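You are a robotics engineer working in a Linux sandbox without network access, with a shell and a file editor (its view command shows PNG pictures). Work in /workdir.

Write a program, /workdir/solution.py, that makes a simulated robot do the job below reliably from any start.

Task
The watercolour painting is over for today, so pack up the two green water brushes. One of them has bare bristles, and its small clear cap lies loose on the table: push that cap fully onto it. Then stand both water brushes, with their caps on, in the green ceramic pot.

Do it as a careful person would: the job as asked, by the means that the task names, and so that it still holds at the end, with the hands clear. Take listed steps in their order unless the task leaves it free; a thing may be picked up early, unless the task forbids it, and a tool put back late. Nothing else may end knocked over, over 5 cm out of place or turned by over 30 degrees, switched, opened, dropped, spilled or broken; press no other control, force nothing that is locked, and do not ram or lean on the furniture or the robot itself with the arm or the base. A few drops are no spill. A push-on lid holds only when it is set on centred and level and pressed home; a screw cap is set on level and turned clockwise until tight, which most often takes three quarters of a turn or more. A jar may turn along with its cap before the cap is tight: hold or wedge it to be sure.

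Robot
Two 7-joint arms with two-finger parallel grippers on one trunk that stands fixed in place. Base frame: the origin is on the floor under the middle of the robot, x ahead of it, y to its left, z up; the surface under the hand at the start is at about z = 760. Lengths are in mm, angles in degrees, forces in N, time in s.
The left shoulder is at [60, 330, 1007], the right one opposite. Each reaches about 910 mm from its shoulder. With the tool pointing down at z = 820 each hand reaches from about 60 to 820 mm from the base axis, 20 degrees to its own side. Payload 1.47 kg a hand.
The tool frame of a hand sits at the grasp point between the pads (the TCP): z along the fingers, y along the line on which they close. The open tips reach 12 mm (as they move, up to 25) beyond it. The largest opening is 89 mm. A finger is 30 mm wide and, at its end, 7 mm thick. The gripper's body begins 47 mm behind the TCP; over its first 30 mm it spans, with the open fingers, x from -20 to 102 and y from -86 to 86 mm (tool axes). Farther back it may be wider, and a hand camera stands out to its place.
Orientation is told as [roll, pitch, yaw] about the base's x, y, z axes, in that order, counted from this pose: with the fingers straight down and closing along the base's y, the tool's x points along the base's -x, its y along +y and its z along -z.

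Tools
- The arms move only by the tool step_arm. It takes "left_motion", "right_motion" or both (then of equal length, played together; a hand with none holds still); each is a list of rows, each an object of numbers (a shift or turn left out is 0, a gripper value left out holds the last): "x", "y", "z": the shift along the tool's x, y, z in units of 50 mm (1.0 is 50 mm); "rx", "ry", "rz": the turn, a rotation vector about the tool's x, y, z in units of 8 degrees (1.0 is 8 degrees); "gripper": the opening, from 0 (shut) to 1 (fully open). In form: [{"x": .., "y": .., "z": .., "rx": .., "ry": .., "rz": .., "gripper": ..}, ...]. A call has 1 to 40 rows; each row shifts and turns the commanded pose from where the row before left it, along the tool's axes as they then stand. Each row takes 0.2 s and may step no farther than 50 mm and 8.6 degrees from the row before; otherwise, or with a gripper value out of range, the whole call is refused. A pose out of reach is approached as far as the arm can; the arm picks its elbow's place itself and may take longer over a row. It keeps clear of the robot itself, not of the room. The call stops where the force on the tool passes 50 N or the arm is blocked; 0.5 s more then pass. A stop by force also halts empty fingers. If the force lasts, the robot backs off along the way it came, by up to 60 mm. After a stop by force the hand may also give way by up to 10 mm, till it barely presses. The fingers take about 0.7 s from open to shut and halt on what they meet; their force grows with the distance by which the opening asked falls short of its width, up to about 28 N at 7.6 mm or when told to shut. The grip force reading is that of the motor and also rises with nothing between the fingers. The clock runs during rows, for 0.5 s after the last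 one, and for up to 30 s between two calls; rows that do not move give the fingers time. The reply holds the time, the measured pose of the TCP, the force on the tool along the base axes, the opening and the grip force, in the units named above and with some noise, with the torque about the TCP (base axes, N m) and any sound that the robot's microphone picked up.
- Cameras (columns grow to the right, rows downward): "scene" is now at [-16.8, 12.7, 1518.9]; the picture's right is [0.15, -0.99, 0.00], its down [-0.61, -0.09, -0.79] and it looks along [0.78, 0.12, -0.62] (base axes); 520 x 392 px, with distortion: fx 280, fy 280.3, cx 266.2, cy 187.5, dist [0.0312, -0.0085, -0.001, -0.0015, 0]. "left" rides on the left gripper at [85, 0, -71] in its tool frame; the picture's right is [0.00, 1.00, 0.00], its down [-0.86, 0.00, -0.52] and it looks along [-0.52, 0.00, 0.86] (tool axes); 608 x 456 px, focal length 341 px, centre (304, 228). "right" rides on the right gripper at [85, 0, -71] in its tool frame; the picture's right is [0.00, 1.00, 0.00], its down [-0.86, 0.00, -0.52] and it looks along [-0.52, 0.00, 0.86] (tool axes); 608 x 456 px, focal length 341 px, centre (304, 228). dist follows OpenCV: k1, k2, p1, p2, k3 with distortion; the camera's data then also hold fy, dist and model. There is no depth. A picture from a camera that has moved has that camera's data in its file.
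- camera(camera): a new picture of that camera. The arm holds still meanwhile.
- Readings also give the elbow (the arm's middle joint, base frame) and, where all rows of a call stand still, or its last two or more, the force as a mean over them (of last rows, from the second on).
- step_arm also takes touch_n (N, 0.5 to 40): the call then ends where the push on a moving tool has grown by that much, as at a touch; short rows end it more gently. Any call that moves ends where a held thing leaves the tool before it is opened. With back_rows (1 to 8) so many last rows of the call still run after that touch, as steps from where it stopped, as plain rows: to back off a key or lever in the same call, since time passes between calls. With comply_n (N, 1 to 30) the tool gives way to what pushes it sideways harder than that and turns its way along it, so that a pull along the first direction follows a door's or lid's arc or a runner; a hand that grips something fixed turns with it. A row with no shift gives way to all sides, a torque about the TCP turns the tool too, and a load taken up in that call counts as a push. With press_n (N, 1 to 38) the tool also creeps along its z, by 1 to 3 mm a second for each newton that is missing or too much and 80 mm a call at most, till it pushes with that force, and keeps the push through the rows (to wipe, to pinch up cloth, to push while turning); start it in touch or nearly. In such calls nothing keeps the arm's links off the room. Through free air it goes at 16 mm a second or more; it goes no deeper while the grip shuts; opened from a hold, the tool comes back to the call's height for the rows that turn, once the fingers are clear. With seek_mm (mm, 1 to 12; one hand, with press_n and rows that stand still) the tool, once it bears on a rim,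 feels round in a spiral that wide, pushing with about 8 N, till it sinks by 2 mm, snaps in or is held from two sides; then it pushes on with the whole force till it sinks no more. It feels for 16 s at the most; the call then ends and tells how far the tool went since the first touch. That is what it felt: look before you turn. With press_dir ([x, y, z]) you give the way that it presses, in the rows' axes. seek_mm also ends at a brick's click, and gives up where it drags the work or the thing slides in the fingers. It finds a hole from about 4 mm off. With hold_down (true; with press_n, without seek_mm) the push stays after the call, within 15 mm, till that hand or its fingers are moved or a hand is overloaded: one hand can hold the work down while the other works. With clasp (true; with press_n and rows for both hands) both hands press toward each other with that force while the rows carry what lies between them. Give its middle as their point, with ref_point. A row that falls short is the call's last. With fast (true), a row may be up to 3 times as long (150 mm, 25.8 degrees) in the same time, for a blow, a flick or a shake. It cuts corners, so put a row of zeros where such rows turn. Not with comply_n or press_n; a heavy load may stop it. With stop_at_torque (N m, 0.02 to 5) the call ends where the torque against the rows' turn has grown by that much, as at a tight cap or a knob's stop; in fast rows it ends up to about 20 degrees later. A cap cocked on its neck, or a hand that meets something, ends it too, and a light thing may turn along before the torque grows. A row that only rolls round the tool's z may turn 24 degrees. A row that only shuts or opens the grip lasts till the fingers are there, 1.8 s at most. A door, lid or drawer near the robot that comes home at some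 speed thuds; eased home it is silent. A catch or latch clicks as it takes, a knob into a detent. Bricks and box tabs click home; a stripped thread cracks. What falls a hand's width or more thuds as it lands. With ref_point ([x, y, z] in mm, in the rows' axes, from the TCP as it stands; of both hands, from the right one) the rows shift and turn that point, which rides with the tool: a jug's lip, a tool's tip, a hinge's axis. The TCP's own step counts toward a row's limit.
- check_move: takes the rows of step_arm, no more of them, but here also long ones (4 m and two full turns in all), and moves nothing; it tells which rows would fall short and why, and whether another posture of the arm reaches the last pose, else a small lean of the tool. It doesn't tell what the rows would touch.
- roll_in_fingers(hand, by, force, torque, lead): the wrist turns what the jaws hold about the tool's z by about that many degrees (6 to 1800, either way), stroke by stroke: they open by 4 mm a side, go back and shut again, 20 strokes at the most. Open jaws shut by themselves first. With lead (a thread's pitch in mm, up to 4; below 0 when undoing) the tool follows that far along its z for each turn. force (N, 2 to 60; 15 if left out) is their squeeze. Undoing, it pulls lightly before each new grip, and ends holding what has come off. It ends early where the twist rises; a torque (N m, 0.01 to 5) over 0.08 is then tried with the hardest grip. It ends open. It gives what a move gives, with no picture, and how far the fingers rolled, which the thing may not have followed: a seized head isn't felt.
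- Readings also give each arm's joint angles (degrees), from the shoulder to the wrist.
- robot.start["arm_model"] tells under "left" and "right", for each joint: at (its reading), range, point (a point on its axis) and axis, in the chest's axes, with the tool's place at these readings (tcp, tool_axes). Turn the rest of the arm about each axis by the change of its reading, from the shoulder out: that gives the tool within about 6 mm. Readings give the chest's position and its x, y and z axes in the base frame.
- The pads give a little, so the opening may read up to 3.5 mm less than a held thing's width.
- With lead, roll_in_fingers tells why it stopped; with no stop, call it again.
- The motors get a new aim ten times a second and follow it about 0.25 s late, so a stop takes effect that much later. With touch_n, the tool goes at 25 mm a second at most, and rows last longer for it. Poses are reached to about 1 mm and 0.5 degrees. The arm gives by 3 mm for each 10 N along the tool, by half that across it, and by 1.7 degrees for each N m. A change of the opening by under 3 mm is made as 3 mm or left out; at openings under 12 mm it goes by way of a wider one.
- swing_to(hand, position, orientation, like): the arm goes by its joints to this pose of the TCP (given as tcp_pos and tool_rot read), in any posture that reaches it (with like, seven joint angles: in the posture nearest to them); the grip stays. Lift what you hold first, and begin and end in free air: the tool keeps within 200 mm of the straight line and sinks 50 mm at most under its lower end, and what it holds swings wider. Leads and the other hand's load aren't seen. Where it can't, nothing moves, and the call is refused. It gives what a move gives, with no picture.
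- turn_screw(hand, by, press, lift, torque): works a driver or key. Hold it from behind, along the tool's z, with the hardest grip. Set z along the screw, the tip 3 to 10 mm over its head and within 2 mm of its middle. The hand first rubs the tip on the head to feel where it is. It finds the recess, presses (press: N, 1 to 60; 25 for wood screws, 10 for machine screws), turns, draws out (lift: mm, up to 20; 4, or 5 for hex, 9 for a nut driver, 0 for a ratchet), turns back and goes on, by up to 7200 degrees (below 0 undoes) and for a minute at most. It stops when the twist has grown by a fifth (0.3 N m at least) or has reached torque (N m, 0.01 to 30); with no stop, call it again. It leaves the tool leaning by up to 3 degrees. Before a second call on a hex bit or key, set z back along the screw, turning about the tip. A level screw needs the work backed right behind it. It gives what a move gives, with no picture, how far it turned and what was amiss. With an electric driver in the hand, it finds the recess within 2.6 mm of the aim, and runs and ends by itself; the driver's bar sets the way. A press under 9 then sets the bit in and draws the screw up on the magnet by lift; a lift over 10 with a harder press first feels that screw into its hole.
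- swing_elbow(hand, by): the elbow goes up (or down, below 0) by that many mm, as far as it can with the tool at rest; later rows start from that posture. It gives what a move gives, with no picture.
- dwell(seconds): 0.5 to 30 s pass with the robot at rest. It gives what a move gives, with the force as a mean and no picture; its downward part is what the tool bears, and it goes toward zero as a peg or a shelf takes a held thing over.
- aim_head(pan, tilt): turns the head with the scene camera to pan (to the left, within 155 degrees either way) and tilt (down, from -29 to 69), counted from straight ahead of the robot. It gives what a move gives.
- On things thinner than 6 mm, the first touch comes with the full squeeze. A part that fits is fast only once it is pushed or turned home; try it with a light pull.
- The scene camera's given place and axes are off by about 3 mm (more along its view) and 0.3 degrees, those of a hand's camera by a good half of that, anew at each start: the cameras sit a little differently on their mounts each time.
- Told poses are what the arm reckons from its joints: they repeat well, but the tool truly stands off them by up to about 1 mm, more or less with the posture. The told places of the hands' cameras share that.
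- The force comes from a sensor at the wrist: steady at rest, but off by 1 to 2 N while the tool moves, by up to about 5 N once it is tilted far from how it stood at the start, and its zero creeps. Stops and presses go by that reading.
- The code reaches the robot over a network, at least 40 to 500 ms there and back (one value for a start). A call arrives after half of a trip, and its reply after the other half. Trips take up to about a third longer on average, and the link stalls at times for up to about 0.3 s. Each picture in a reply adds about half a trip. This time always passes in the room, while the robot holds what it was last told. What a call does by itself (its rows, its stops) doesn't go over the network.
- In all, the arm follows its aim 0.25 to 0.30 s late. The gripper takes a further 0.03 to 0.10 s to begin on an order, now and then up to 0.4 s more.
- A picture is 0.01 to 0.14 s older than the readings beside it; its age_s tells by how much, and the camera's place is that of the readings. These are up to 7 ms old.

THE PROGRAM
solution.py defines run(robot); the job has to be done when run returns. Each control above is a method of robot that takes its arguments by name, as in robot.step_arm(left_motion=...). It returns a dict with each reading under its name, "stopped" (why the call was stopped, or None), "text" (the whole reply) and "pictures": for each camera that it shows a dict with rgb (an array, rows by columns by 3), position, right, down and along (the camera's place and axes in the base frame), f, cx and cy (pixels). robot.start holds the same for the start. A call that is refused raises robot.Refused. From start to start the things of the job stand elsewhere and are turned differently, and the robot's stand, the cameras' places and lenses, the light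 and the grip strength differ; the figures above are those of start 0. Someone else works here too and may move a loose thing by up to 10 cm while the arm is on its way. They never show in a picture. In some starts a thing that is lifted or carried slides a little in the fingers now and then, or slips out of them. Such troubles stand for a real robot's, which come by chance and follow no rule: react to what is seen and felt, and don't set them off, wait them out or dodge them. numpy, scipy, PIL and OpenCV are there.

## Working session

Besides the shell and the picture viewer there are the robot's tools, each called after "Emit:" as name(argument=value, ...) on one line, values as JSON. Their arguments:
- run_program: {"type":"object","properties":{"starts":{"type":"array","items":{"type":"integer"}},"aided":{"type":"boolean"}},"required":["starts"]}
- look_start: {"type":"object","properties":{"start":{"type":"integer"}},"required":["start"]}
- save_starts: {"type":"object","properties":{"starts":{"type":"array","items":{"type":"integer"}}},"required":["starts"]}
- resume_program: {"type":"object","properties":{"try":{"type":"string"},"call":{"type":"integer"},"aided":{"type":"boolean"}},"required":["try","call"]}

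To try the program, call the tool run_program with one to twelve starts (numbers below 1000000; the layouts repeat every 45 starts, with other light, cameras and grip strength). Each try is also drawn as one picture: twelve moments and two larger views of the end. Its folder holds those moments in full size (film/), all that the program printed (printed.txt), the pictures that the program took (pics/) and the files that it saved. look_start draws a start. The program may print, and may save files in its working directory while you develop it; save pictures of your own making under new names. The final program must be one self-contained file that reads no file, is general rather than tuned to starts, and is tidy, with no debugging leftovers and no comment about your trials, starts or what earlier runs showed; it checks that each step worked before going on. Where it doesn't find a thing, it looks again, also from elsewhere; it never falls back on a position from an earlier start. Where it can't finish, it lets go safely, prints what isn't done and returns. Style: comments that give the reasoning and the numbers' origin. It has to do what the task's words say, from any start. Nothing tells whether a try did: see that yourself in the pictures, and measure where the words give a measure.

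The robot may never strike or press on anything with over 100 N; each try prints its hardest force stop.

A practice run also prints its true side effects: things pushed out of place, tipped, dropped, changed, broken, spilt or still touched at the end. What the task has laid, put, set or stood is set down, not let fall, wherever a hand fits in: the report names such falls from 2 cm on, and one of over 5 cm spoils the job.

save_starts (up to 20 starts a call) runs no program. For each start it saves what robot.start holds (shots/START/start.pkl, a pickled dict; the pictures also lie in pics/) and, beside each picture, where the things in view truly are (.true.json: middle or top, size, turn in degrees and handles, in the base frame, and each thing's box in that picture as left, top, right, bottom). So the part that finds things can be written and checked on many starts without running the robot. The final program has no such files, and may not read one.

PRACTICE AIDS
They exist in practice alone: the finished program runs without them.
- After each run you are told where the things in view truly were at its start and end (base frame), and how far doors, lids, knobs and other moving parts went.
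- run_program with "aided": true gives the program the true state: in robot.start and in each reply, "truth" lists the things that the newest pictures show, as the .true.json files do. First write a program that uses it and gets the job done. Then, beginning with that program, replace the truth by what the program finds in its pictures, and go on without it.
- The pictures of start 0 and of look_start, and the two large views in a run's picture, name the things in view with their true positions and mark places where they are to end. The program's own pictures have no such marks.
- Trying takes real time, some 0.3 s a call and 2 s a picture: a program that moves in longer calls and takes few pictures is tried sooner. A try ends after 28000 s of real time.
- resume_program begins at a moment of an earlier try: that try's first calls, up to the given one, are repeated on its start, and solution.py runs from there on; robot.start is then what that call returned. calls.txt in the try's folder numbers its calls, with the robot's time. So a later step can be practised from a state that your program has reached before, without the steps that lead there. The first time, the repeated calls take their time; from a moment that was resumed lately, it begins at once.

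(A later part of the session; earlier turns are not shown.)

```bash
cd /workdir; ls; wc -l src/*.py; cat src/70_pot.py
```

```text
build.sh
dev
list.py
pics
runs
shots
solution.py
src
start0
trace.txt
v.png
v2.png
v3.png
  192 src/10_core.py
  203 src/20_vision.py
  347 src/30_things.py
  153 src/40_hands.py
  154 src/45_scene.py
  428 src/50_job.py
  218 src/60_cap.py
  207 src/70_pot.py
 1902 total

    # -- standing a brush in the pot

    def plan_standing(self, hand):
        """The best of the ways into the pot, as the hand's poses and the brush's places; or None."""
        scene, held, now = self.scene, self.held[hand], self.rig.pose(hand)
        points = scene.points(scene.pot, 400)
        tall = points[points[:, 2] > TABLE + 25]
        in_the_way = cKDTree(np.vstack([scene.felt] + [other.surface() for other in scene.standing]))

        def tightness(gap):
            return (16 - min(gap, 16)) / 6 + max(0, 6 - gap)

        def toll(option):
            _, poses, _, gap = option
            if room(poses[0], 24, held, points) < 24:
                return np.inf
            return tightness(min(gap, *(clearance(pose, 24, tall, 16) for pose in through(poses)))) - tightness(gap)

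        options = []
        for direction, lean, aside in itertools.product(range(0, 360, 15), (20, 12), (0, 12, -12, 20, -20)):
            for risk, rods in ways_into_pot(scene.pot, direction, lean, aside):
                swept = [rod.at(np.arange(0, 155, 7.0)) for rod in rods]
                gap = in_the_way.query(np.linspace(swept[:-1], swept[1:], 8), distance_upper_bound=25)[0].min() - 7
                start = rods[0].at(CAPPED.holds[0])
                cost = (risk + tightness(gap) + abs(aside) / 40 + (20 - lean) / 20 + np.linalg.norm(start - now.p) / 400
                        + max(0, scene.near_edge() + 60 - start[0]) / 40)
                for roll in (0, 30, -30) if gap > -4 else ():
                    # The fingers point across the brush, down or toward the way that it leans.
                    places = [(rod, turn(rod.way, roll) @ np.cross(heading(direction + 90), rod.way)) for rod in rods]
                    poses = [pose_for(held.rod, *place) for place in places]
                    poses.append(poses[-1].shifted(-45 * poses[-1].R[:, 2]))
                    # A hand that comes from its own side leaves the other side to the hand that watches.
                    options.append((cost + abs(roll) / 90 + 1 + places[-1][1][1] * SIDE[hand], poses, places, gap))
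        best = first_reachable(self.rig.arms[hand], options, tries=400, toll=toll)
        return best and best[1:3]

    def watch(self, hand, rod):
        """The other hand's pictures of pot and brush from aside: one, or none if it finds no post for that."""
        rig, watcher = self.rig, OTHER[hand]
        aim = (self.scene.pot + rod.at(BRUSH_LENGTH / 2)) / 2
        points, options = self.obstacles(watcher, aim, 600), []
        for turned, slant, distance in itertools.product(range(0, 360, 15), (55, 40, -40, -55), (350, 440)):
            post = viewpoint(aim, bearing(rod.way) + turned, slant, distance)
            end_on = abs(turned % 180 - 90)
            if end_on <= 60 and room(post, rig.width(watcher), None, points) > 40:
                options.append((end_on / 40 + (55 - abs(slant)) / 20 + (distance - 350) / 150, [post]))
        best = first_reachable(rig.arms[watcher], options, rig.arms[hand].skeleton(rig.read(hand, "joint angles")))
        views = []
        if best:
            self.travel(watcher, *best[1], beside=True)
            views.append(rig.look(watcher))
        self.park(watcher)
        return views

    def stand(self, hand):
        rig, scene = self.rig, self.scene
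        plan = self.plan_standing(hand)
        if plan is None:
            self.pot_hand = OTHER[hand]
            self.lay_down(hand, self.pot_hand)
            return
        poses, places = plan
        self.travel(hand, *poses)
        # The hand that carries sees neither the pot nor the brush's pitch.
        views = self.watch(hand, places[0][0])
        # A look from above tells the pot's place better, so this one may overrule it only once.
        self.pot_in_doubt = not self.pot_in_doubt and not all(shows_pot(view, scene.pot) for view in views)
        if self.pot_in_doubt:
            scene.lose_pot()
            return  # the next step looks for it
        self.check_hold(hand, *views)
        self.put_in(hand, places)
        self.let_go(hand)
        scene.standing.append(Thing(CAPPED, places[-1][0]))
        scene.expect(scene.standing[-1])
        now = rig.pose(hand)
        rig.move(hand, now.shifted(-45 * now.R[:, 2]), now.shifted(100 * Z - 45 * now.R[:, 2]), step=15)
        self.look_into_pot(380)

    def put_in(self, hand, places):
        """Take the brush through these places, until its tail is felt on the pot's floor."""
        rig = self.rig
        poses = [pose_for(self.held[hand].rod, *place) for place in places]
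        inside = next(k for k, (rod, _) in enumerate(places) if k and rod.start[2] < POT_RIM + 15)
        rig.settle(hand, *poses[:inside], within=1.5, step=20)
        # Tilting shifts the force reading by up to 5 N, so only more than that is a touch.
        rig.move(hand, *poses[inside:-1], touch_n=7)
        if not (rig.is_at(hand, poses[-2], 5) and self.feel_down(hand, poses[-1], -Z) < 10 and rig.width(hand) > 5):
            if rig.width(hand) > 5:
                self.scene.felt = np.vstack([self.scene.felt, self.held[hand].rod.in_base(rig.pose(hand)).start])
            rig.move(hand, rig.pose(hand).shifted(110 * Z), step=20)
            raise Trouble("the brush did not get down to the pot's floor")

    def look_into_pot(self, height):
        """What stands in the pot is known from looking, not from having put it there."""
        scene = self.scene
        pair = self.pair_over(scene.pot, height)
        if pair is None:
            raise Trouble("the pot can't be looked into")
        pot, score = max((find_pot(view, scene.pot) for view in pair), key=lambda found: found[1])
        if score < 0.45:
            scene.lose_pot()
            return
        scene.pot = pot
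        # A brush is brought here by its cap, so it wears that.
        scene.standing = [Thing(CAPPED, rod) for rod in find_standing(pair, pot)]

    # -- the whole job

    def step(self):
        """Do whatever comes next, going by what is known now."""
        scene = self.scene
        holder = next((hand for hand in HANDS if self.held[hand]), None)
        unsure = next((thing for thing in scene.lying if not thing.seen_closely), None)
        bare, cap = scene.bare_brush(), scene.cap()

        def both_known():
            return len(scene.brushes()) + len(scene.standing) >= 2

        if not self.surveyed:
            self.survey()
        elif scene.pot is None:
            self.search("pot", lambda: scene.pot is not None, HIGH)
            self.look_into_pot(380)
        elif holder:
            self.stand(holder)
        elif not (scene.brushes() and both_known()):
            self.look_into_pot(340)  # a brush that slipped may have landed in it
            if scene.pot is not None and not both_known():
                self.search("brush", both_known, 380)
        elif unsure:
            self.inspect(unsure.middle())
            if unsure in scene.lying:
                scene.lose(unsure)
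        elif bare and not cap:
            self.search("cap", lambda: scene.cap() or not scene.bare_brush(), CLOSE)
        elif bare and abs(cap.rod.way[2]) > 0.5:
            self.tip_over(cap)
        elif bare:
            cap_hand = "left" if cap.middle()[1] > bare.middle()[1] else "right"
            if self.take_properly([(OTHER[cap_hand], bare), (cap_hand, cap)]):
                self.put_cap_on(OTHER[cap_hand], cap_hand)
        elif scene.cap_state != HOME:
            # Nothing tells the two brushes apart any more, so each has its cap pressed before it goes in.
            brush = scene.brushes()[0]
            brush.kind, hand = BARE, self.hand_for(brush.middle())
            if self.take_properly([(hand, brush)]):
                self.put_cap_on(hand, OTHER[hand])
        else:
            brush = scene.brushes()[0]
            self.take_properly([(self.pot_hand or self.hand_for(brush.middle() + scene.pot), brush)])

    def empty_hands(self):
        """Note what has slipped out, and lay down the rest, so that the next step starts afresh."""
        for hand in HANDS:
            thing = self.held[hand]
            if thing and self.rig.grip(hand, 0) < 5:
                self.held[hand] = None
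                self.scene.expect(Thing(thing.kind, thing.rod.in_base(self.rig.pose(hand))))
                if thing.kind is not CAPPED:  # held by its end, a capped brush always tips out
                    self.open_low(hand)
        for hand in HANDS:
            if self.held[hand]:
                self.lay_down(hand, hand)

    def work(self):
        troubled = False
        for _ in range(60):  # the job takes about ten steps if all goes well
            try:
                if troubled:
                    self.empty_hands()
                troubled = False
                self.step()
            except Trouble as trouble:
                print(f"Trying again: {trouble}.")
                troubled = True
            if not troubled and self.scene.pot is not None and len(self.scene.standing) == 2:
                return
        raise Missing("too many steps went wrong")

    def clear_hands(self):
        """Whatever has happened, end with the hands empty and out of the way."""
        with contextlib.suppress(Trouble):
            self.empty_hands()
        for hand in HANDS:
            with contextlib.suppress(Trouble):
                if self.held[hand]:  # no better place was found: set it down right here
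                    now = self.rig.pose(hand)
                    self.feel_down(hand, now.shifted((TABLE - now.p[2]) * Z), -Z)
                    self.withdraw(hand)
                self.park(hand)


def run(robot):
    job = Job(robot)
    try:
        job.work()
    except Missing as reason:
        print(f"Giving up: {reason}.")
    finally:
        job.clear_hands()
    scene = job.scene
    if len(scene.standing) < 2:
        if scene.cap_state != HOME:
            print("Not done: the cap is not known to be fully on its brush.")
        print(f"Not done: only {len(scene.standing)} of the 2 water brushes are known to stand in the pot.")
```

```bash
cd /workdir; cat src/50_job.py
```

```text
# ---------------------------------------------------------------------- job

HIGH, CLOSE = 420, 270  # heights of the camera over the table: for the overview, and to tell clear plastic

Grasp = namedtuple("Grasp", "cost poses hold opening proper hand")


def cap_in_fingers(s):
    """A cap that lies square in the fingers, 8 mm in from their tips, with the pads' middle at s."""
    return Thing(CAP, Rod(np.array([s, 0, PAD_TIP - 8]), -X))


def ways_into_pot(pot, direction, lean, aside):
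    """Three ways for a brush into the pot, as lists of rods, each with a cost for how far it could fall.

    At best the brush comes level and low, and rises only beside the pot. Its tail goes over the mouth
    and sinks, while it tips up about a point just over the rim. It ends leaning in the given direction,
    so that it has only a few millimetres left to tip onto the rim, and so that the hand stays above the rim.
    """
    toward = heading(direction)
    # At the rim, 26 mm from the middle leaves the collar 4 mm of air; 18 mm higher up, the belly has 7.
    pivot = pot + aside * heading(direction + 90) + np.sqrt(26 ** 2 - aside ** 2) * toward + 18 * Z
    inward = (POT_RIM - POT_FLOOR) * np.tan(np.radians(lean))
    slopes = np.tan(np.radians((90 - lean) * np.array([0, 0.3, 0.55, 0.75, 0.9, 1])))
    tipping = [Rod(pivot - inward * (toward + slope * Z), unit(toward + slope * Z)) for slope in slopes]
    beside = tipping[0].shifted((POT_OUTER + 38 - (tipping[0].start - pot) @ toward) * toward)
    end = tipping[-1].shifted(-18 * Z)
    return [(0, [beside.shifted(-68 * Z), beside, *tipping, end]),
            (1.5, [beside, *tipping, end]),
            (3, [end.shifted(130 * Z), tipping[-1], end])]


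@dataclass
class Line:
    """The common axis of brush and cap while they are pushed together."""
    brush_hand: str
    cap_hand: str
    way: np.ndarray
    poses: dict  # a pose on the line for each hand
    unloaded: np.ndarray  # what the cap's hand reads when nothing pushes on it
    snapped: bool = False


class Job:
    def __init__(self, robot):
        self.rig = Rig(robot)
        self.scene = Scene()
        self.held = {hand: None for hand in HANDS}
        self.surveyed = False
        self.failed_from = []  # the camera's place at each grasp that failed, so that the next one differs
        self.pot_hand = None  # set once the other one has found no way into the pot
        self.pot_in_doubt = False  # it seemed to have been moved when the brush came

    # -- getting about

    def obstacles(self, hand, near, reach=400, but=None):
        """Points of all that this hand must keep clear of: the scene, the other hand and its load."""
        other, load = self.rig.pose(OTHER[hand]), self.held[OTHER[hand]]
        own = [hand_points(self.rig.width(OTHER[hand]))] + ([load.surface()] if load else [])
        return np.vstack([self.scene.points(near, reach, but), other.to_base(np.vstack(own))])

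    def travel(self, hand, goal, *later, beside=False):
        """Take a hand to the goal, in a posture that suits the later poses too.

        The other hand first makes way, unless the two are to work beside each other.
        """
        rig, arm = self.rig, self.rig.arms[hand]
        joints = arm.posture([goal, *later])[1]
        if joints is None:
            raise Trouble(f"the {hand} arm can't reach {goal.p.round()}")
        now = rig.pose(hand)
        if not beside:
            level = (goal.p - now.p) * [1, 1, 0]
            straight, length = Rod(now.p * [1, 1, 0], unit(level + 1e-6 * X)), np.linalg.norm(level)
            # Each gripper, with its camera and wrist, reaches about 150 mm round its grasp point.
            self.make_way(OTHER[hand], lambda pose: straight.distance(pose.p * [1, 1, 0], length) > 310)
        for way in itertools.islice(self.ways(hand, goal, joints), 4):
            if "fall short" not in rig.call("check_move", **{hand + "_motion": rows_along([now, *way, goal])})["text"]:
                break
        else:
            # A swing by the joints goes wide and may sink 50 mm, so it is made well above everything.
            way, up, over = [], *(pose.shifted(max(0, 1060 - pose.p[2]) * Z) for pose in (now, goal))
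            rig.move(hand, arm.drawn_in(up, rig.read(hand, "joint angles")) or up)
            over = arm.drawn_in(over, joints) or goal
            rig.swing(hand, over, arm.solve(over, joints))
        rig.settle(hand, *way, goal, within=2.5)

    def ways(self, hand, goal, joints):
        """Clear ways to the goal, each as its raised start, its middle and its raised end.

        The lowest come first, so that what slips from the fingers does not fall far.
        """
        rig, arm = self.rig, self.rig.arms[hand]
        now = rig.pose(hand)
        points = self.obstacles(hand, (now.p + goal.p) / 2, np.linalg.norm(goal.p - now.p) / 2 + 330)
        # The wrist can't turn on for ever: going by the tool's axes halfway
        # between the two postures takes it the way round that its joints allow.
        postures = np.linspace(rig.read(hand, "joint angles"), joints, 3)
        halfway = arm.forward(postures[1])[0].R

        def gap(pose):
            return room(pose, rig.width(hand), self.held[hand], points)

        def clear(poses, least=24):  # the arm lags behind its aim, and so cuts corners
            return all(gap(pose) > least for pose in poses)

        @functools.cache
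        def raised(is_goal, height):
            end = goal if is_goal else now
            pose = arm.drawn_in(end.shifted((height - end.p[2]) * Z), postures[2 * is_goal])
            # Right at an end there may be little room; rising from it must not leave much less.
            return pose and clear([pose]) and clear(between(end, pose, 25), min(gap(end), 12) - 4) and pose

        heights = itertools.product(*(np.arange(end.p[2], max(end.p[2] + 1, 1180), 35) for end in (now, goal)))
        for first, last in sorted(heights, key=lambda pair: sum(pair) + max(pair)):
            up, over = raised(False, first), raised(True, last)
            middle = up and over and arm.drawn_in(Pose((up.p + over.p) / 2, halfway), postures[1])
            if middle and clear(through([up, middle, over], 25)):
                yield up, middle, over

    def make_way(self, hand, clear):
        """An empty hand parks; a laden one goes no farther than it must, and stays low and over the table."""
        now, load = self.rig.pose(hand), self.held[hand]
        if clear(now):
            return
        options = []
        if load:
            points = self.scene.points(now.p, 900)
            for ahead, aside, up in itertools.product((0, -80, -160, 80), range(40, 601, 40), (0, 50, 100)):
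                pose = now.shifted([ahead, aside * SIDE[hand], up])
                if (clear(pose) and pose.p[0] > self.scene.near_edge() + 120
                        and room(pose, self.rig.width(hand), load, points) > 25):
                    options.append(((abs(ahead) + aside + 2 * up) / 100, [pose]))
        best = first_reachable(self.rig.arms[hand], options)
        if best:
            self.travel(hand, *best[1], beside=True)
        else:
            self.park(hand)

    def park(self, hand):
        """Out to its own side, where the other arm never comes."""
        waiting = Pose(np.array([450, 560 * SIDE[hand], 990.0]), axes(X, -Z))
        if np.linalg.norm(self.rig.pose(hand).p - waiting.p) > 40:
            self.travel(hand, waiting, beside=True)

    @staticmethod
    def hand_for(point):
        return "left" if point[1] > 0 else "right"

    # -- looking

    def pair_over(self, point, height):
        """Two pictures straight down on a place, 90 mm apart across the grain of the table."""
        free = [hand for hand in HANDS if not self.held[hand]]
        hand = self.hand_for(point) if len(free) == 2 else free[0]
        place = np.r_[point[:2], TABLE]
        points, options = self.scene.points(place, 400), []
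        # Far out, the camera keeps nearer to the robot and looks ahead; over tall things it keeps higher.
        for slant, higher in itertools.product((0, -12, -24, 12), (0, 50, 100)):
            poses = [viewpoint(place + aside * Y, 0, slant, height + higher) for aside in (45, -45)]
            if min(room(pose, WIDE_OPEN, None, points) for pose in poses) > 25:
                options.append((abs(slant) / 5 + higher / 10, poses))
        poses = first_reachable(self.rig.arms[hand], options)
        if poses is None:
            return None
        if self.rig.width(hand) < WIDE_OPEN - 3:
            self.travel(hand, poses[1][0])
            self.rig.grip(hand, WIDE_OPEN)
        views = []
        for pose in sorted(poses[1], key=lambda pose: np.linalg.norm(pose.p - self.rig.pose(hand).p)):
            self.travel(hand, pose)
            views.append(self.rig.look(hand))
        return views

    @staticmethod
    def stations(first, height):
        """Places from which to see all the table within reach, nearest to the first one first."""
        steps = np.mgrid[-4:5, -4:5, 0:1].reshape(3, -1).T * [0.52 * height, 1.08 * height, 0]
        places = first + steps[np.argsort(np.linalg.norm(steps, axis=1), kind="stable")]
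        return [first] + [p for p in places[1:] if 300 < p[0] < 860 and abs(p[1]) < 560]

    def survey(self):
        """Map the table from high up; the same pictures show each camera's error of place and of colour."""
        rig = self.rig
        for hand in HANDS:
            rig.mounts[hand], rig.gains[hand] = np.zeros(3), np.ones(3)
            pairs = list(filter(None, (self.pair_over(np.array([x, 230 * SIDE[hand]]), HIGH) for x in (370, 580, 790))))
            views = [view for pair in pairs for view in pair]
            rig.mounts[hand], rig.gains[hand] = mount_error(views), colour_gains(views)
            for pair in pairs:
                corrected = [View(view.picture, rig.mounts[hand], rig.gains[hand]) for view in pair]
                self.scene.absorb(corrected, closely=False)
        self.surveyed = True

    def inspect(self, point, height=CLOSE, lenience=0.0):
        """Look at a place again; from close by, for the cap as well if it may be lying about."""
        pair = self.pair_over(point, height)
        if pair:
            self.scene.absorb(pair, closely=height == CLOSE)
            if height == CLOSE and self.scene.bare_brush():
                self.scene.note_cap(pair, lenience)

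    def search(self, what, found, height):
        """Go over the table up to three times, each time from other places and less choosily."""
        first = self.scene.last_seen.get(what, np.array([580, 0, TABLE]))
        for aside, lenience in ((0, 0.0), (1, 0.2), (-1, 0.4)):
            for place in self.stations(first + aside * height * np.array([-0.17, 0.36, 0]), height):
                self.inspect(place, height, lenience)
                if found():
                    return
        raise Missing(f"the {what} is nowhere to be seen")

    # -- taking and laying down

    def plan_grasp(self, hand, thing):
        """The working grip if there is room and reach for it, else any that lets the thing be moved, or None."""
        kind, rod = thing.kind, thing.rod
        points = self.scene.points(thing.middle(), 260, but=thing)

        def toll(grasp):
            if clearance(grasp.poses[0], grasp.opening, points, 12) < 2:
                return np.inf  # only from there on does the hand go by touch
            near = np.concatenate([distances(pose, grasp.opening, points, 12) for pose in between(*grasp.poses, 35)])
            gap, in_the_way = near.min(initial=12), np.sum(near < 1)  # a few points may be mere mismatches
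            eye = grasp.poses[0].to_base(EYE)
            hidden = Rod(eye, unit(rod.at(grasp.hold) - eye)).distance(points, 140).min(initial=99) < 8
            failures = sum(np.exp(-np.linalg.norm(eye - place) / 30) for place in self.failed_from)
            # Sight and aim together err by up to 2.5 mm; more room than that is only a comfort.
            return (12 - gap) / 5 + 3 * max(0, 3 - gap) + in_the_way / 2 + 5 * hidden + 2.5 * failures

        options = []
        for s, facing, lean, roll in itertools.product(kind.holds, (1, -1), range(-40, 41, 8), range(-14, 15, 7)):
            x = unit(rod.way * [1, 1, 0]) * facing
            R = turn(x, roll) @ turn(np.cross(x, Z), lean) @ axes(x, -Z)
            opening = 2 * kind.radius(s) + 7
            # The fingers pass the rod until their lowest corner meets the table.
            corner = (box_corners(hand_boxes(opening)[:1]) @ R.T)[:, 2].min()
            pose = Pose(rod.at(s) - (TABLE - corner - rod.at(s)[2]) / -R[2, 2] * R[:, 2], R)
            if between_pads(pose, thing):  # a leaning pad has only a corner down, and may miss it
                proper = (s == kind.holds[0] and facing == kind.facing
                          and abs(lean) <= kind.lean and abs(roll) <= kind.roll)
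                cost = abs(lean) / 16 + abs(roll) / 10 + abs(s - kind.holds[0]) / kind.length * 2 + 3 * (not proper)
                options.append(Grasp(cost, [pose.shifted(-70 * R[:, 2]), pose], s, opening, proper, hand))
        return first_reachable(self.rig.arms[hand], options, tries=400, toll=toll)

    def sight(self, hand, thing):
        """Make sure, from right above, that a thing still lies there, and just where."""
        kind = thing.kind
        thing.rod, score = fit_lying(kind.likeness, [self.rig.look(hand)], thing.rod, kind.length / 3, 7, 0.18)
        if score < kind.least:
            raise Trouble(f"the {kind.name} is not at {thing.middle()[:2].round()}")

    def close_on(self, thing, grasp):
        """Go down on a thing by sight and by feel, and shut the fingers."""
        rig, hand, goal = self.rig, grasp.hand, grasp.poses[1]
        held = thing.rod.in_tool(goal)
        for back in (30, 16):
            # The grasp follows the thing as closer pictures place it better.
            self.sight(hand, thing)
            goal = pose_for(held, thing.rod, goal.R[:, 2])
            above = goal.shifted(-back * goal.R[:, 2])
            if rig.move(hand, above, touch_n=6):
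                break
            rig.settle(hand, above)
        else:
            self.feel_down(hand, goal, goal.R[:, 2])
        early = (goal.p - rig.pose(hand).p) @ goal.R[:, 2]
        if early > 4:
            # Something unseen is under a fingertip. If it is as low as a cord, the pads may still reach deep enough.
            tips = [(x, side * (grasp.opening + PAD_THICK) / 2, PAD_TIP) for x in (-12, 0, 12) for side in (1, -1)]
            self.scene.felt = np.vstack([self.scene.felt, rig.pose(hand).to_base(tips)])
            if not between_pads(rig.pose(hand), thing):
                raise Trouble(f"a finger met something {early:.0f} mm above the table")
        rig.move(hand, rig.pose(hand).shifted(0.6 * Z))
        if abs(rig.grip(hand, 0) - 2 * thing.kind.radius(-held.start @ held.way)) > 4:
            raise Trouble(f"the fingers did not close on the {thing.kind.name}")

    def take(self, thing, grasp):
        rig, hand = self.rig, grasp.hand
        self.failed_from.append(grasp.poses[0].to_base(EYE))  # until it has worked
        self.travel(hand, *grasp.poses)
        rig.grip(hand, grasp.opening)
        try:
            self.close_on(thing, grasp)
        except Trouble:
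            self.scene.lose(thing)
            rig.grip(hand, grasp.opening)
            rig.move(hand, grasp.poses[0])
            raise
        self.scene.lying.remove(thing)
        self.held[hand] = Thing(thing.kind, thing.rod.in_tool(rig.pose(hand)))
        rig.settle(hand, rig.pose(hand).shifted(45 * Z), within=2.5)
        self.check_hold(hand)
        self.failed_from.pop()

    def feel_down(self, hand, goal, way, beyond=6):
        """Creep on until a touch, at most so far beyond the goal; tells how far before the goal that came."""
        def early():
            return (goal.p - self.rig.pose(hand).p) @ way

        for _ in range(2):  # the force is noisy on the move, so an early touch must come twice
            # A stop takes effect a quarter second late, so the rows shrink to 2 mm where the touch is due.
            marks = [goal.shifted(past * way) for past in range(-8, beyond + 1, 2) if past > -early()]
            self.rig.move(hand, *marks, step=5, touch_n=3)
            if early() < 2:
                break
        return early()

    def check_hold(self, hand, *other_views):
        """See how a thing now lies in the fingers, for it may have slid; gives the hand's picture."""
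        thing = self.held[hand]
        if self.rig.width(hand) < 5:
            raise Trouble(f"the {thing.kind.name} has slipped out")
        view = self.rig.look(hand)
        views = [v.within(view.tool) for v in (view, *other_views)]
        if thing.kind is CAP:
            rod, score = fit_rod(mouth_likeness, views, thing.rod, 0, (14 * X, 2 * Y), (0.25 * Z,), trust=0.08)
            # With its mouth away from the camera, or deep between the pads, the opening alone has to do.
            if thing.rod.way[0] < 0 and score > 0.35:
                thing.rod = rod
            return view
        pivot, along = -thing.rod.start @ thing.rod.way, 16 * thing.rod.way
        rod, score = fit_rod(brush_likeness, views, thing.rod, pivot,
                             (along, 1.5 * Y, 6 * Z), (0.04 * Y, 0.25 * Z), first=6000)
        if score < 0.3:
            raise Trouble(f"the {thing.kind.name} can't be made out in the fingers")
        if not other_views:
            # One camera hardly tells depth and pitch, so they stay as known unless that is clearly the worse fit.
            slid, slid_score = fit_rod(brush_likeness, views, thing.rod, pivot, (along, Y), (0.03 * Y,))
            rod = slid if slid_score > score - 0.12 else rod
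        thing.rod = rod
        return view

    def lay_down(self, hand, taker):
        """Lay what a hand holds on the nearest bare wood where the taker's working grip has ample room."""
        rig, thing = self.rig, self.held[hand]
        kind, now = thing.kind, rig.pose(hand)
        points, wood = self.scene.points(now.p, 900), cKDTree(self.scene.wood[:, :2])
        nearest = max(370, int(self.scene.near_edge()) + 130)  # a cap that slips rolls up to 70 mm
        options = []
        for x, y, swing in itertools.product(range(nearest, 701, 30), range(30, 421, 30), (0, 45, 90, 135)):
            # With its camera on the inner or far side the hand is nearest to its next pose.
            camera_side = heading((swing - 90) * SIDE[taker])
            grip = np.array([x, y * SIDE[taker], TABLE])
            way = camera_side * kind.facing
            rod = kind.lying(grip - kind.holds[0] * way, bearing(way))
            if wood.query(rod.at(np.linspace(-25, kind.length + 25, 9))[:, :2])[0].max() > 15:
                continue
            if rod.distance(points, kind.length).min(initial=99) < 35:
                continue
            poses = [pose_for(thing.rod, rod, -Z), Pose(grip + PAD_TIP * Z, axes(camera_side, -Z))]
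            near = points[np.linalg.norm(points - grip, axis=1) < 250]
            if min(clearance(pose, 30, near, 25) for pose in poses) < 25:
                continue
            turned = np.linalg.norm(rotation_vector(now.R.T @ poses[0].R))
            by_a_cord = rod.distance(self.scene.black, kind.length).min(initial=99) < 35
            cost = np.linalg.norm(grip - now.p) / 80 + turned / 120 + 4 * by_a_cord
            options.append((cost, [poses[0].shifted(40 * Z), poses[0]], rod))
        best = first_reachable(rig.arms[hand], options)
        if best is None:
            raise Trouble(f"there is no room to lay the {kind.name} down")
        _, (above, goal), rod = best
        self.travel(hand, above, goal)
        self.feel_down(hand, goal, -Z, beyond=10)
        self.let_go(hand)
        self.scene.lying.append(Thing(kind, rod))
        self.scene.expect(self.scene.lying[-1])
        rig.move(hand, rig.pose(hand).shifted(60 * Z))

    def let_go(self, hand):
        self.held[hand] = None
        self.rig.grip(hand, self.rig.width(hand) + 10)

    def open_low(self, hand):
        """What slips may get caught behind the pads; so they open over bare wood, just above what may lie there."""
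        now = self.rig.pose(hand)
        points, options = self.obstacles(hand, now.p, 700), []
        for spot, side in itertools.product(thinned(self.scene.wood, 40), heading(np.arange(0, 360, 45.0))):
            pose = Pose(np.r_[spot[:2], TABLE + PAD_TIP + 28], axes(side, -Z))
            over_edge = max(0, self.scene.near_edge() + 200 - spot[0])
            options.append((np.linalg.norm(pose.p - now.p) / 80 + over_edge / 30 + 1 - side @ now.R[:, 0], [pose]))
        best = first_reachable(self.rig.arms[hand], options,
                               toll=lambda option: 0 if clearance(*option[1], 30, points) > 40 else np.inf)
        if best:
            self.travel(hand, *best[1])
        self.rig.grip(hand, 30)

    def tip_over(self, cap):
        """A cap that has landed on end is nudged over with the flat of the shut fingers, toward open table."""
        hand, foot = self.hand_for(cap.middle()), np.r_[cap.middle()[:2], TABLE]
        points = self.scene.points(foot, 250, but=cap)
        options = []
        for way, facing in itertools.product(heading(np.arange(0, 360, 30.0)), (1, -1)):
            # The tips meet it 24 mm up, well above its middle.
            poses = [Pose(foot + ahead * way + (PAD_TIP + up) * Z, axes(facing * np.cross(Z, way), -Z))
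                     for ahead, up in ((-32, 70), (-32, 24), (6, 24))]
            gap = min(Rod(foot, way).distance(points, 70).min(initial=40), *(clearance(p, 0, points) for p in poses))
            options.append(((40 - gap) / 8 + 1 - way[0], poses))
        best = first_reachable(self.rig.arms[hand], options)
        self.scene.lose(cap)
        if best is None:
            raise Trouble("the cap stands on end and out of reach")
        self.travel(hand, *best[1])
        self.rig.grip(hand, 0)
        self.rig.move(hand, *best[1][1:], step=8, touch_n=5)
        self.rig.move(hand, self.rig.pose(hand).shifted(60 * Z))

    def take_properly(self, work):
        """Take each (hand, thing) in its working grip, if there is room and reach for that.

        If not, one thing is only moved to a better place, and the answer is False.
        """
        grasps = [self.plan_grasp(hand, thing) for hand, thing in work]
        for (hand, thing), grasp in zip(work, grasps):
            if not (grasp and grasp.proper):
                grasp = grasp or self.plan_grasp(OTHER[hand], thing)
                if grasp is None:
                    self.scene.lose(thing)
                    raise Trouble(f"neither hand finds a way to take the {thing.kind.name}")
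                self.take(thing, grasp)
                self.lay_down(grasp.hand, hand)
                return False
        for (_, thing), grasp in zip(work, grasps):
            self.take(thing, grasp)
        return True
```

```bash
cd /workdir; cat src/10_core.py src/40_hands.py src/45_scene.py
```

```text
"""Push the loose cap onto the bare water brush, then stand both brushes in the green pot.

The hand cameras map the table in pairs of pictures and find the things by fitting their known shapes.
One hand takes the bare brush and the other the cap; they line them up by sight, push them together by
feel and try the fit with a light pull. Then each brush is taken by its cap and set down in the pot.
Every step is checked. If one fails, the hands lay down what they hold and the job goes on from a fresh look.

Lengths are in mm, angles in degrees and forces in N; places are in the base frame unless said otherwise.
"""
import contextlib
import copy
import functools
import itertools
from collections import namedtuple
from dataclasses import dataclass

import cv2
import numpy as np
from scipy.spatial import cKDTree
from scipy.spatial.transform import Rotation

HANDS = ("left", "right")
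SIDE = {"left": 1.0, "right": -1.0}
OTHER = {"left": "right", "right": "left"}
X, Y, Z = np.eye(3)
TABLE = 760.0  # height of the table top, from the robot's description


class Trouble(Exception):
    """A step did not work; the job is taken up again from a fresh look."""


class Missing(Exception):
    """Something was not found even by a full search; the job can't be finished."""


# ---------------------------------------------------------------- geometry

TOOL_DOWN = np.diag([-1.0, 1.0, -1.0])  # the pose that the robot calls [0, 0, 0]


def unit(v):
    return v / np.linalg.norm(v, axis=-1, keepdims=True)


def heading(degrees):
    """Level unit vector(s) at this angle from the base's x."""
    a = np.radians(degrees)
    return np.stack([np.cos(a), np.sin(a), np.zeros_like(a)], -1)


def bearing(v):
    return float(np.degrees(np.arctan2(v[1], v[0])))


def turn(axis, degrees):
    """Rotation matrix about a unit axis."""
    x, y, z = axis
    k = np.array([[0, -z, y], [z, 0, -x], [-y, x, 0]])
    a = np.radians(degrees)
    return np.eye(3) + np.sin(a) * k + (1 - np.cos(a)) * k @ k


def rotation_vector(matrix):
    return Rotation.from_matrix(matrix).as_rotvec(degrees=True)


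def axes(x, z):
    """Right-handed axes with this x, and z as near to the given one as can be."""
    x = unit(x)
    z = unit(z - x * (x @ z))
    return np.stack([x, np.cross(z, x), z], 1)


class Pose(namedtuple("Pose", "p R")):
    """Place and axes of a tool in the base frame."""

    def to_base(self, points):
        return self.p + np.asarray(points) @ self.R.T

    def to_tool(self, points):
        return (np.asarray(points) - self.p) @ self.R

    def shifted(self, by):
        return Pose(self.p + by, self.R)


class Rod(namedtuple("Rod", "start way")):
    """Axis of a brush (from its tail to its tip) or a cap (from its mouth inward)."""

    def at(self, s):
        return self.start + np.multiply.outer(s, self.way)

    def shifted(self, by):
        return Rod(self.start + by, self.way)

    def distance(self, points, length):
        """How far the points are from the first so many millimetres of the axis."""
        s = np.clip((points - self.start) @ self.way, 0, length)
        return np.linalg.norm(points - self.at(s), axis=-1)

    def in_tool(self, pose):
        return Rod(pose.to_tool(self.start), self.way @ pose.R)

    def in_base(self, pose):
        return Rod(pose.to_base(self.start), pose.R @ self.way)


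def pose_for(held, goal, pointing):
    """Tool pose that puts a held rod on the goal, the fingers pointing that way as near as can be."""
    R = axes(goal.way, pointing) @ axes(held.way, Z).T
    return Pose(goal.start - R @ held.start, R)


# -------------------------------------------------------------- kinematics

class Arm:
    """Kinematics from the robot's arm model, to choose postures before moving."""

    def __init__(self, start, hand):
        model = start["arm_model"][hand]
        chest = Pose(np.array(start["chest position"]), np.array(start["chest axes"]).T)
        self.at = np.array(model["at"])
        self.points = chest.to_base(model["point"])
        self.axes = unit(np.array(model["axis"]) @ chest.R.T)
        self.tool = Pose(chest.to_base(model["tcp"]), chest.R @ np.array(model["tool_axes"]).T)
        # Plans keep 12 degrees from every stop, and the elbow 28 from straight,
        # so that short straight moves from a planned posture still succeed.
        self.low, self.high = (np.array(model["range"]) + [12, -12]).T
        self.low[3] = 28

    def forward(self, q):
        """Tool pose, joint points and joint axes at these angles."""
        R, t, points, axes_now = np.eye(3), np.zeros(3), [], []
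        for point, axis, angle in zip(self.points, self.axes, q - self.at):
            points.append(R @ point + t)
            axes_now.append(R @ axis)
            step = turn(axis, angle)
            t, R = t + R @ (point - step @ point), R @ step
        return Pose(R @ self.tool.p + t, R @ self.tool.R), np.array(points), np.array(axes_now)

    def solve(self, goal, q):
        """Joint angles near q that reach the goal (damped least squares), or None."""
        q = np.clip(q, self.low, self.high)
        for _ in range(30):
            pose, points, axes_now = self.forward(q)
            # 200 mm weigh as much as one radian.
            error = np.r_[(goal.p - pose.p) / 200, np.radians(rotation_vector(goal.R @ pose.R.T))]
            if np.linalg.norm(error) < 2e-3:
                return q
            jacobian = np.vstack([np.cross(axes_now, pose.p - points).T / 200, axes_now.T])
            for _ in range(2):
                step = jacobian.T @ np.linalg.solve(jacobian @ jacobian.T + 1e-3 * np.eye(6), error)
                jacobian[:, ((q <= self.low) & (step < 0)) | ((q >= self.high) & (step > 0))] = 0
            step *= 0.5 / max(0.5, np.abs(step).max())
            q = np.clip(q + np.degrees(step), self.low, self.high)
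        return None

    def drawn_in(self, pose, q):
        """The pose, or else the nearest one toward the shoulder, that a posture like q reaches; or None."""
        inward = unit((self.points[1] - pose.p) * [1, 1, 0])
        nearer = (pose.shifted(by * inward) for by in range(0, 161, 40))
        return next((p for p in nearer if self.solve(p, q) is not None), None)

    def skeleton(self, q):
        """Points along the links, from the shoulder to the back of the gripper."""
        pose, points, _ = self.forward(q)
        nodes = np.vstack([points[[1, 3, 5, 6]], pose.to_base([0, 0, -170])])
        return np.linspace(nodes[:-1], nodes[1:], 6).reshape(-1, 3)

    def strain(self, q, other):
        """Low with the elbow up and half bent, the wrist not in line and the last joint off its stops.

        Links are up to 130 mm thick, so the other arm's skeleton counts from 200 mm on.
        """
        apart = np.inf if other is None else np.linalg.norm(self.skeleton(q)[:, None] - other, axis=-1).min()
        return ((q[2] / 60) ** 2 + (q[4] / 90) ** 2 + (q[6] / 150) ** 6 + 2 * np.exp(-(q[5] / 18) ** 2)
                + np.exp((28 - q[3]) / 12) + np.exp((q[3] - 160) / 8) + 3 * (q[5] < 0) + np.exp((190 - apart) / 12))

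    def posture(self, poses, other=None):
        """(strain, angles at the first pose) of the best way through these poses; infinite if none."""
        options = []
        for wrist in ((0, 60, -100), (0, 60, 0), (0, 60, 100), (70, 50, 0), (-70, 50, 0)):
            path = [np.array([0, 30, 0, 95, *wrist], float)]
            for pose in poses:
                q = self.solve(pose, path[-1])
                if q is None or (len(path) > 1 and np.abs(q - path[-1]).max() > 70):
                    break
                path.append(q)
            else:
                options.append((max(self.strain(q, other) for q in path[1:]), path[1]))
        return min(options, key=lambda option: option[0], default=(np.inf, None))


# -------------------------------------------------------------------- hands

PAD_HALF, PAD_THICK, PAD_TIP = 15.0, 7.0, 25.0  # half width; thickness; reach of nearly shut tips
WIDE_OPEN = 89.0


def hand_boxes(opening):
    """One half of a gripper as boxes (x, x, y, y, z, z) in the tool frame; the pad comes first."""
    w = opening / 2
    return np.array([(-PAD_HALF, PAD_HALF, w, w + PAD_THICK, -13, PAD_TIP),
                     (-8, 8, w, w + 13, -17, 18),  # the pad's backing
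                     (-8, 8, w, w + 38, -32, -13), (-8, 8, 0, 66 + w / 2, -60, -30),  # links
                     (-20, 30, 0, 52, -160, -47), (-55, -20, 0, 15, -120, -80),  # body
                     (30, 80, 0, 10, -125, -85), (76, 104, 0, 15, -97, -63),  # camera on its stalk
                     (-45, 45, 0, 45, -330, -120)]).reshape(-1, 3, 2)  # wrist


def box_corners(boxes):
    corners = np.array([corner for box in boxes for corner in itertools.product(*box)])
    return np.vstack([corners, corners * [1, -1, 1]])


def hand_points(opening):
    """Points all over a gripper, in its tool frame."""
    return box_corners(np.linspace(*np.moveaxis(hand_boxes(opening), -1, 0), 4, axis=-1))


def distances(pose, opening, points, limit):
    """How far the points are from the gripper; most of those beyond the limit are left out."""
    local = pose.to_tool(points)
    local[:, 1] = np.abs(local[:, 1])
    local = local[np.all((local > np.array([-55, 0, -330]) - limit) & (local < np.array([104, 90, 25]) + limit), 1)]
    low, high = np.moveaxis(hand_boxes(opening), -1, 0)
    gaps = np.maximum(np.maximum(low - local[:, None], local[:, None] - high), 0)
    return np.sqrt((gaps ** 2).sum(-1).min(-1))


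def clearance(pose, opening, points, limit=60.0):
    """Least distance from the gripper to the points, up to the limit."""
    return float(distances(pose, opening, points, limit).min(initial=limit))


def between_pads(pose, thing):
    """Whether its axis runs between the pads, well in from their edges."""
    across, _, depth = pose.to_tool(thing.rod.at(np.arange(2, thing.kind.length - 1))).T
    return np.any((np.abs(across) < PAD_HALF - 3) & (depth < PAD_TIP - 4))


def lowest(pose, opening):
    return float(pose.to_base(box_corners(hand_boxes(opening)))[:, 2].min())


def between(a, b, step=45.0):
    """Poses on the straight way from a to b, within the limits of a row (50 mm, 8.6 degrees)."""
    twist = rotation_vector(a.R.T @ b.R)
    count = max(1, int(np.ceil(max(np.linalg.norm(b.p - a.p) / step, np.linalg.norm(twist) / 8))))
    return [Pose(a.p + k * (b.p - a.p), a.R @ Rotation.from_rotvec(k * twist, degrees=True).as_matrix())
            for k in np.arange(1, count + 1) / count]


def through(poses, step=45.0):
    return [pose for a, b in zip(poses, poses[1:]) for pose in between(a, b, step)]


def rows_along(poses):
    """The rows of step_arm that lead from the first of the poses through the others."""
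    return [dict(zip(("x", "y", "z", "rx", "ry", "rz"),
                     map(float, np.r_[a.to_tool(b.p) / 50, rotation_vector(a.R.T @ b.R) / 8])))
            for a, b in zip(poses, poses[1:])]


def viewpoint(point, direction, slant, distance):
    """Tool pose whose camera sees the point from that direction, slant degrees off the vertical.

    The line of sight lies 18 degrees off the tool's z, which puts the point
    in the middle of the part of the picture that the fingers leave free.
    """
    side = heading(direction)
    R = turn(np.cross(side, Z), 18 - slant) @ axes(side, -Z)
    return Pose(point - R @ (EYE + distance * turn(Y, -18) @ Z), R)


class Rig:
    """The robot with its latest readings."""

    def __init__(self, robot):
        self.robot = robot
        self.state = dict(robot.start)
        self.arms = {hand: Arm(robot.start, hand) for hand in HANDS}
        self.mounts = {hand: np.zeros(3) for hand in HANDS}
        self.gains = {hand: np.ones(3) for hand in HANDS}

    def call(self, tool, **arguments):
        try:
            reply = getattr(self.robot, tool)(**arguments)
        except self.robot.Refused as refusal:
            raise Trouble(f"{tool} was refused: {refusal}") from None
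        self.state.update(reply)
        return reply

    def read(self, hand, name):
        return np.array(self.state[f"{hand}_{name}"], float)

    def pose(self, hand):
        R = Rotation.from_euler("xyz", self.read(hand, "tool_rot"), degrees=True).as_matrix()
        return Pose(self.read(hand, "tcp_pos"), R @ TOOL_DOWN)

    def width(self, hand):
        return float(self.read(hand, "gripper_width"))

    def mean_force(self, hand):
        self.call("dwell", seconds=0.5)
        return self.read(hand, "wrist_force")

    def look(self, hand):
        return View(self.call("camera", camera=hand)["pictures"][hand], self.mounts[hand], self.gains[hand])

    def grip(self, hand, opening):
        self.call("step_arm", **{hand + "_motion": [{"gripper": opening / WIDE_OPEN}]})
        return self.width(hand)

    def move(self, hand, *goals, step=45.0, **options):
        """Straight through the goals; tells why it was stopped, if it was."""
        now = self.pose(hand)
        # A last row that stands still lets the arm settle before it is read.
        rows = rows_along([now] + through([now, *goals], step)) + [{}]
        for first in range(0, len(rows), 40):
            stopped = self.call("step_arm", **{hand + "_motion": rows[first:first + 40]}, **options)["stopped"]
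            if stopped:
                return stopped
        return None

    def is_at(self, hand, goal, within):
        """Within so many millimetres, and as many degrees."""
        now = self.pose(hand)
        return max(np.linalg.norm(now.p - goal.p), np.linalg.norm(rotation_vector(now.R.T @ goal.R))) < within

    def settle(self, hand, *goals, within=0.8, step=45.0):
        """Go through the goals, and make good what the arm falls short of the last."""
        for way in (goals, goals[-1:], goals[-1:]):
            stopped = self.move(hand, *way, step=step)
            if stopped:
                raise Trouble(f"the {hand} arm was stopped: {stopped}")
            if self.is_at(hand, goals[-1], within):
                return
        if not self.is_at(hand, goals[-1], 3 * within):
            raise Trouble(f"the {hand} arm did not get where it should")

    def swing(self, hand, goal, joints):
        angles = Rotation.from_matrix(goal.R @ TOOL_DOWN).as_euler("xyz", degrees=True)
        self.call("swing_to", hand=hand, position=goal.p.tolist(), orientation=angles.tolist(), like=joints.tolist())


# -------------------------------------------------------------------- scene

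LOOSE, SLIPPED_ON, HOME = range(3)  # how far the capping is known to have got


def thinned(points, step):
    return np.unique(np.round(points / step), axis=0) * step


class Scene:
    """What has been seen on the table."""

    def __init__(self):
        self.clutter = np.zeros((0, 3))  # points on things that are not the job's
        self.felt = np.zeros((0, 3))  # points where a finger met something unseen
        self.not_caps = np.zeros((0, 3))  # places where the cap seemed to be, but could not be taken
        self.wood = np.zeros((0, 3))  # points of bare table
        self.black = np.zeros((0, 3))  # black points at its level: a cord, for all that can be told
        self.pot = None  # the middle of its rim
        self.lying = []
        self.standing = []
        self.cap_state = LOOSE
        self.last_seen = {}  # by name; a search begins there

    def absorb(self, pair, closely):
        """Take in two pictures from side by side."""
        points = relief(*pair)
        # Under 7 mm a height can't be told from noise, so there the colour has to tell.
        level = points[np.abs(points[:, 2] - TABLE) < 7]
        red, _, blue = pair[0].colours(level).T
        black = red < 0.3 * np.median(pair[0].soft[:FINGER_ROW, :, 0])  # darker than knots and most joints
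        self.wood = thinned(np.vstack([self.wood, level[red > 1.08 * blue][::4]]), 10)
        self.black = thinned(np.vstack([self.black, level[black]]), 5)
        # What is seen from above is taken to be solid down to the table.
        columns = np.vstack([thinned(points, 3) - down * Z for down in range(0, 200, 18)])
        self.clutter = thinned(np.vstack([self.clutter, columns[columns[:, 2] > TABLE + 7]]), 3)

        pot, score = max(map(find_pot, pair), key=lambda found: found[1])
        if score > 0.6:
            self.pot = pot
        found = [(*fit, view) for view in pair for fit in find_brushes(view, [b.rod for b in self.brushes()])]
        for rod, _, view in sorted(found, key=lambda fit: fit[1]):
            self.note_brush(rod, view, closely)
        self.forget_own()

    def note_brush(self, rod, view, closely):
        """A brush replaces the one known at its place, or else the one that was seen longest ago."""
        at_rim = view.onto_level(view.project(rod.at(50)), POT_RIM)
        if self.pot is not None and np.linalg.norm(at_rim - self.pot) < POT_OUTER:
            return  # it is seen through the pot's mouth
        same = [b for b in self.brushes() if b.rod.distance(rod.at([20, 80]), BRUSH_LENGTH).max() < 12]
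        whole = view.shows(rod.at([0, 125])).all()
        if same and (not whole or same[0].seen_closely and not closely):
            return
        paleness = seat_paleness(view, rod)
        brush = Thing(CAPPED if paleness > RINGED else BARE, rod, closely and whole, paleness)
        self.lying = [t for t in self.lying if t not in same] + [brush]
        if len(self.brushes()) + len(self.standing) > 2:
            self.lying.remove(self.brushes()[0])
        if self.cap_state == LOOSE and len(self.brushes()) == 2:  # then just one of them is bare
            darker, paler = sorted(self.brushes(), key=lambda b: b.paleness)
            darker.kind, paler.kind = BARE, CAPPED

    def note_cap(self, pair, lenience):
        """The likeliest cap in two close pictures becomes the known one.

        The bar is lower near the place where it was last seen, and rises with each miss at a place.
        """
        for rod, score in sorted(find_caps(pair, [b.rod for b in self.brushes()]), key=lambda found: -found[1]):
            cap = Thing(CAP, rod, True)
            away = np.linalg.norm(cap.middle() - self.last_seen.get("cap", np.inf))
            misses = np.sum(rod.distance(self.not_caps, CAP_LENGTH) < 15)
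            if score > SURE_CAP - lenience - 0.2 * max(0, 1 - away / 250) + 0.15 * misses:
                self.lying = self.brushes() + [cap]
                self.forget_own()
                if score > SURE_CAP:
                    self.expect(cap)
                return

    def expect(self, thing):
        self.last_seen["cap" if thing.kind is CAP else "brush"] = np.r_[thing.middle()[:2], TABLE]

    def lose(self, thing):
        """It is not where it was thought to lie, or can't be had there; so it must be looked for again."""
        self.lying.remove(thing)
        if thing.kind is CAP:
            self.not_caps = np.vstack([self.not_caps, thing.middle()])
        else:
            self.expect(thing)

    def lose_pot(self):
        self.last_seen["pot"], self.pot = self.pot, None

    def forget_own(self):
        """The job's own things are known by their shapes, and leave no clutter behind when they go."""
        keep = np.ones(len(self.clutter), bool)
        flat = self.clutter * [1, 1, 0]
        for thing in self.lying:
            shadow = Rod(thing.rod.start * [1, 1, 0], thing.rod.way * [1, 1, 0])
            keep &= shadow.distance(flat, thing.kind.length + 6) > 15
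        if self.pot is not None:
            keep &= np.linalg.norm(flat - self.pot * [1, 1, 0], axis=1) > POT_OUTER + 25
        self.clutter = self.clutter[keep]

    def near_edge(self):
        """The x at which the table begins; the few points before it are mismatches."""
        return float(np.percentile(self.wood[:, 0], 2))

    def brushes(self):
        return [thing for thing in self.lying if thing.kind is not CAP]

    def cap(self):
        return next((thing for thing in self.lying if thing.kind is CAP), None)

    def bare_brush(self):
        return next((thing for thing in self.lying if thing.kind is BARE), None)

    def points(self, near, reach, but=None):
        """All obstacles within that reach of a place."""
        parts = [self.clutter, self.felt] + [t.surface() for t in self.lying + self.standing if t is not but]
        if self.pot is not None:
            rim = np.vstack([r * heading(np.arange(0, 360, 8.0)) for r in (POT_INNER, POT_OUTER)])
            parts += [self.pot + rim - down * Z for down in range(0, 100, 10)]
        points = np.vstack(parts)
        return points[np.linalg.norm((points - near)[:, :2], axis=1) < reach]


def room(pose, opening, load, points):
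    """Least distance from a gripper and what it holds to the points and to the table."""
    gaps = [clearance(pose, opening, points), lowest(pose, opening) - TABLE]
    if load:
        rod = load.rod.in_base(pose)
        gaps += [rod.distance(points, load.kind.length).min(initial=99) - 8,
                 rod.at([0, load.kind.length])[:, 2].min() - 8 - TABLE]
    return min(gaps)


def first_reachable(arm, options, other=None, tries=150, toll=lambda option: 0):
    """Of (cost, poses, ...) options the one with the least cost and strain together, or None.

    The toll is a further cost that takes long to work out, and so is asked only for the promising ones.
    """
    best, least = None, np.inf
    for option in sorted(options, key=lambda option: option[0]):
        if option[0] >= least or tries == 0:
            break
        cost = option[0] + toll(option)
        if cost < least:
            strain, tries = arm.posture(option[1], other)[0], tries - 1
            if strain < 3 and cost + strain < least:
                best, least = option, cost + strain
    return best
```

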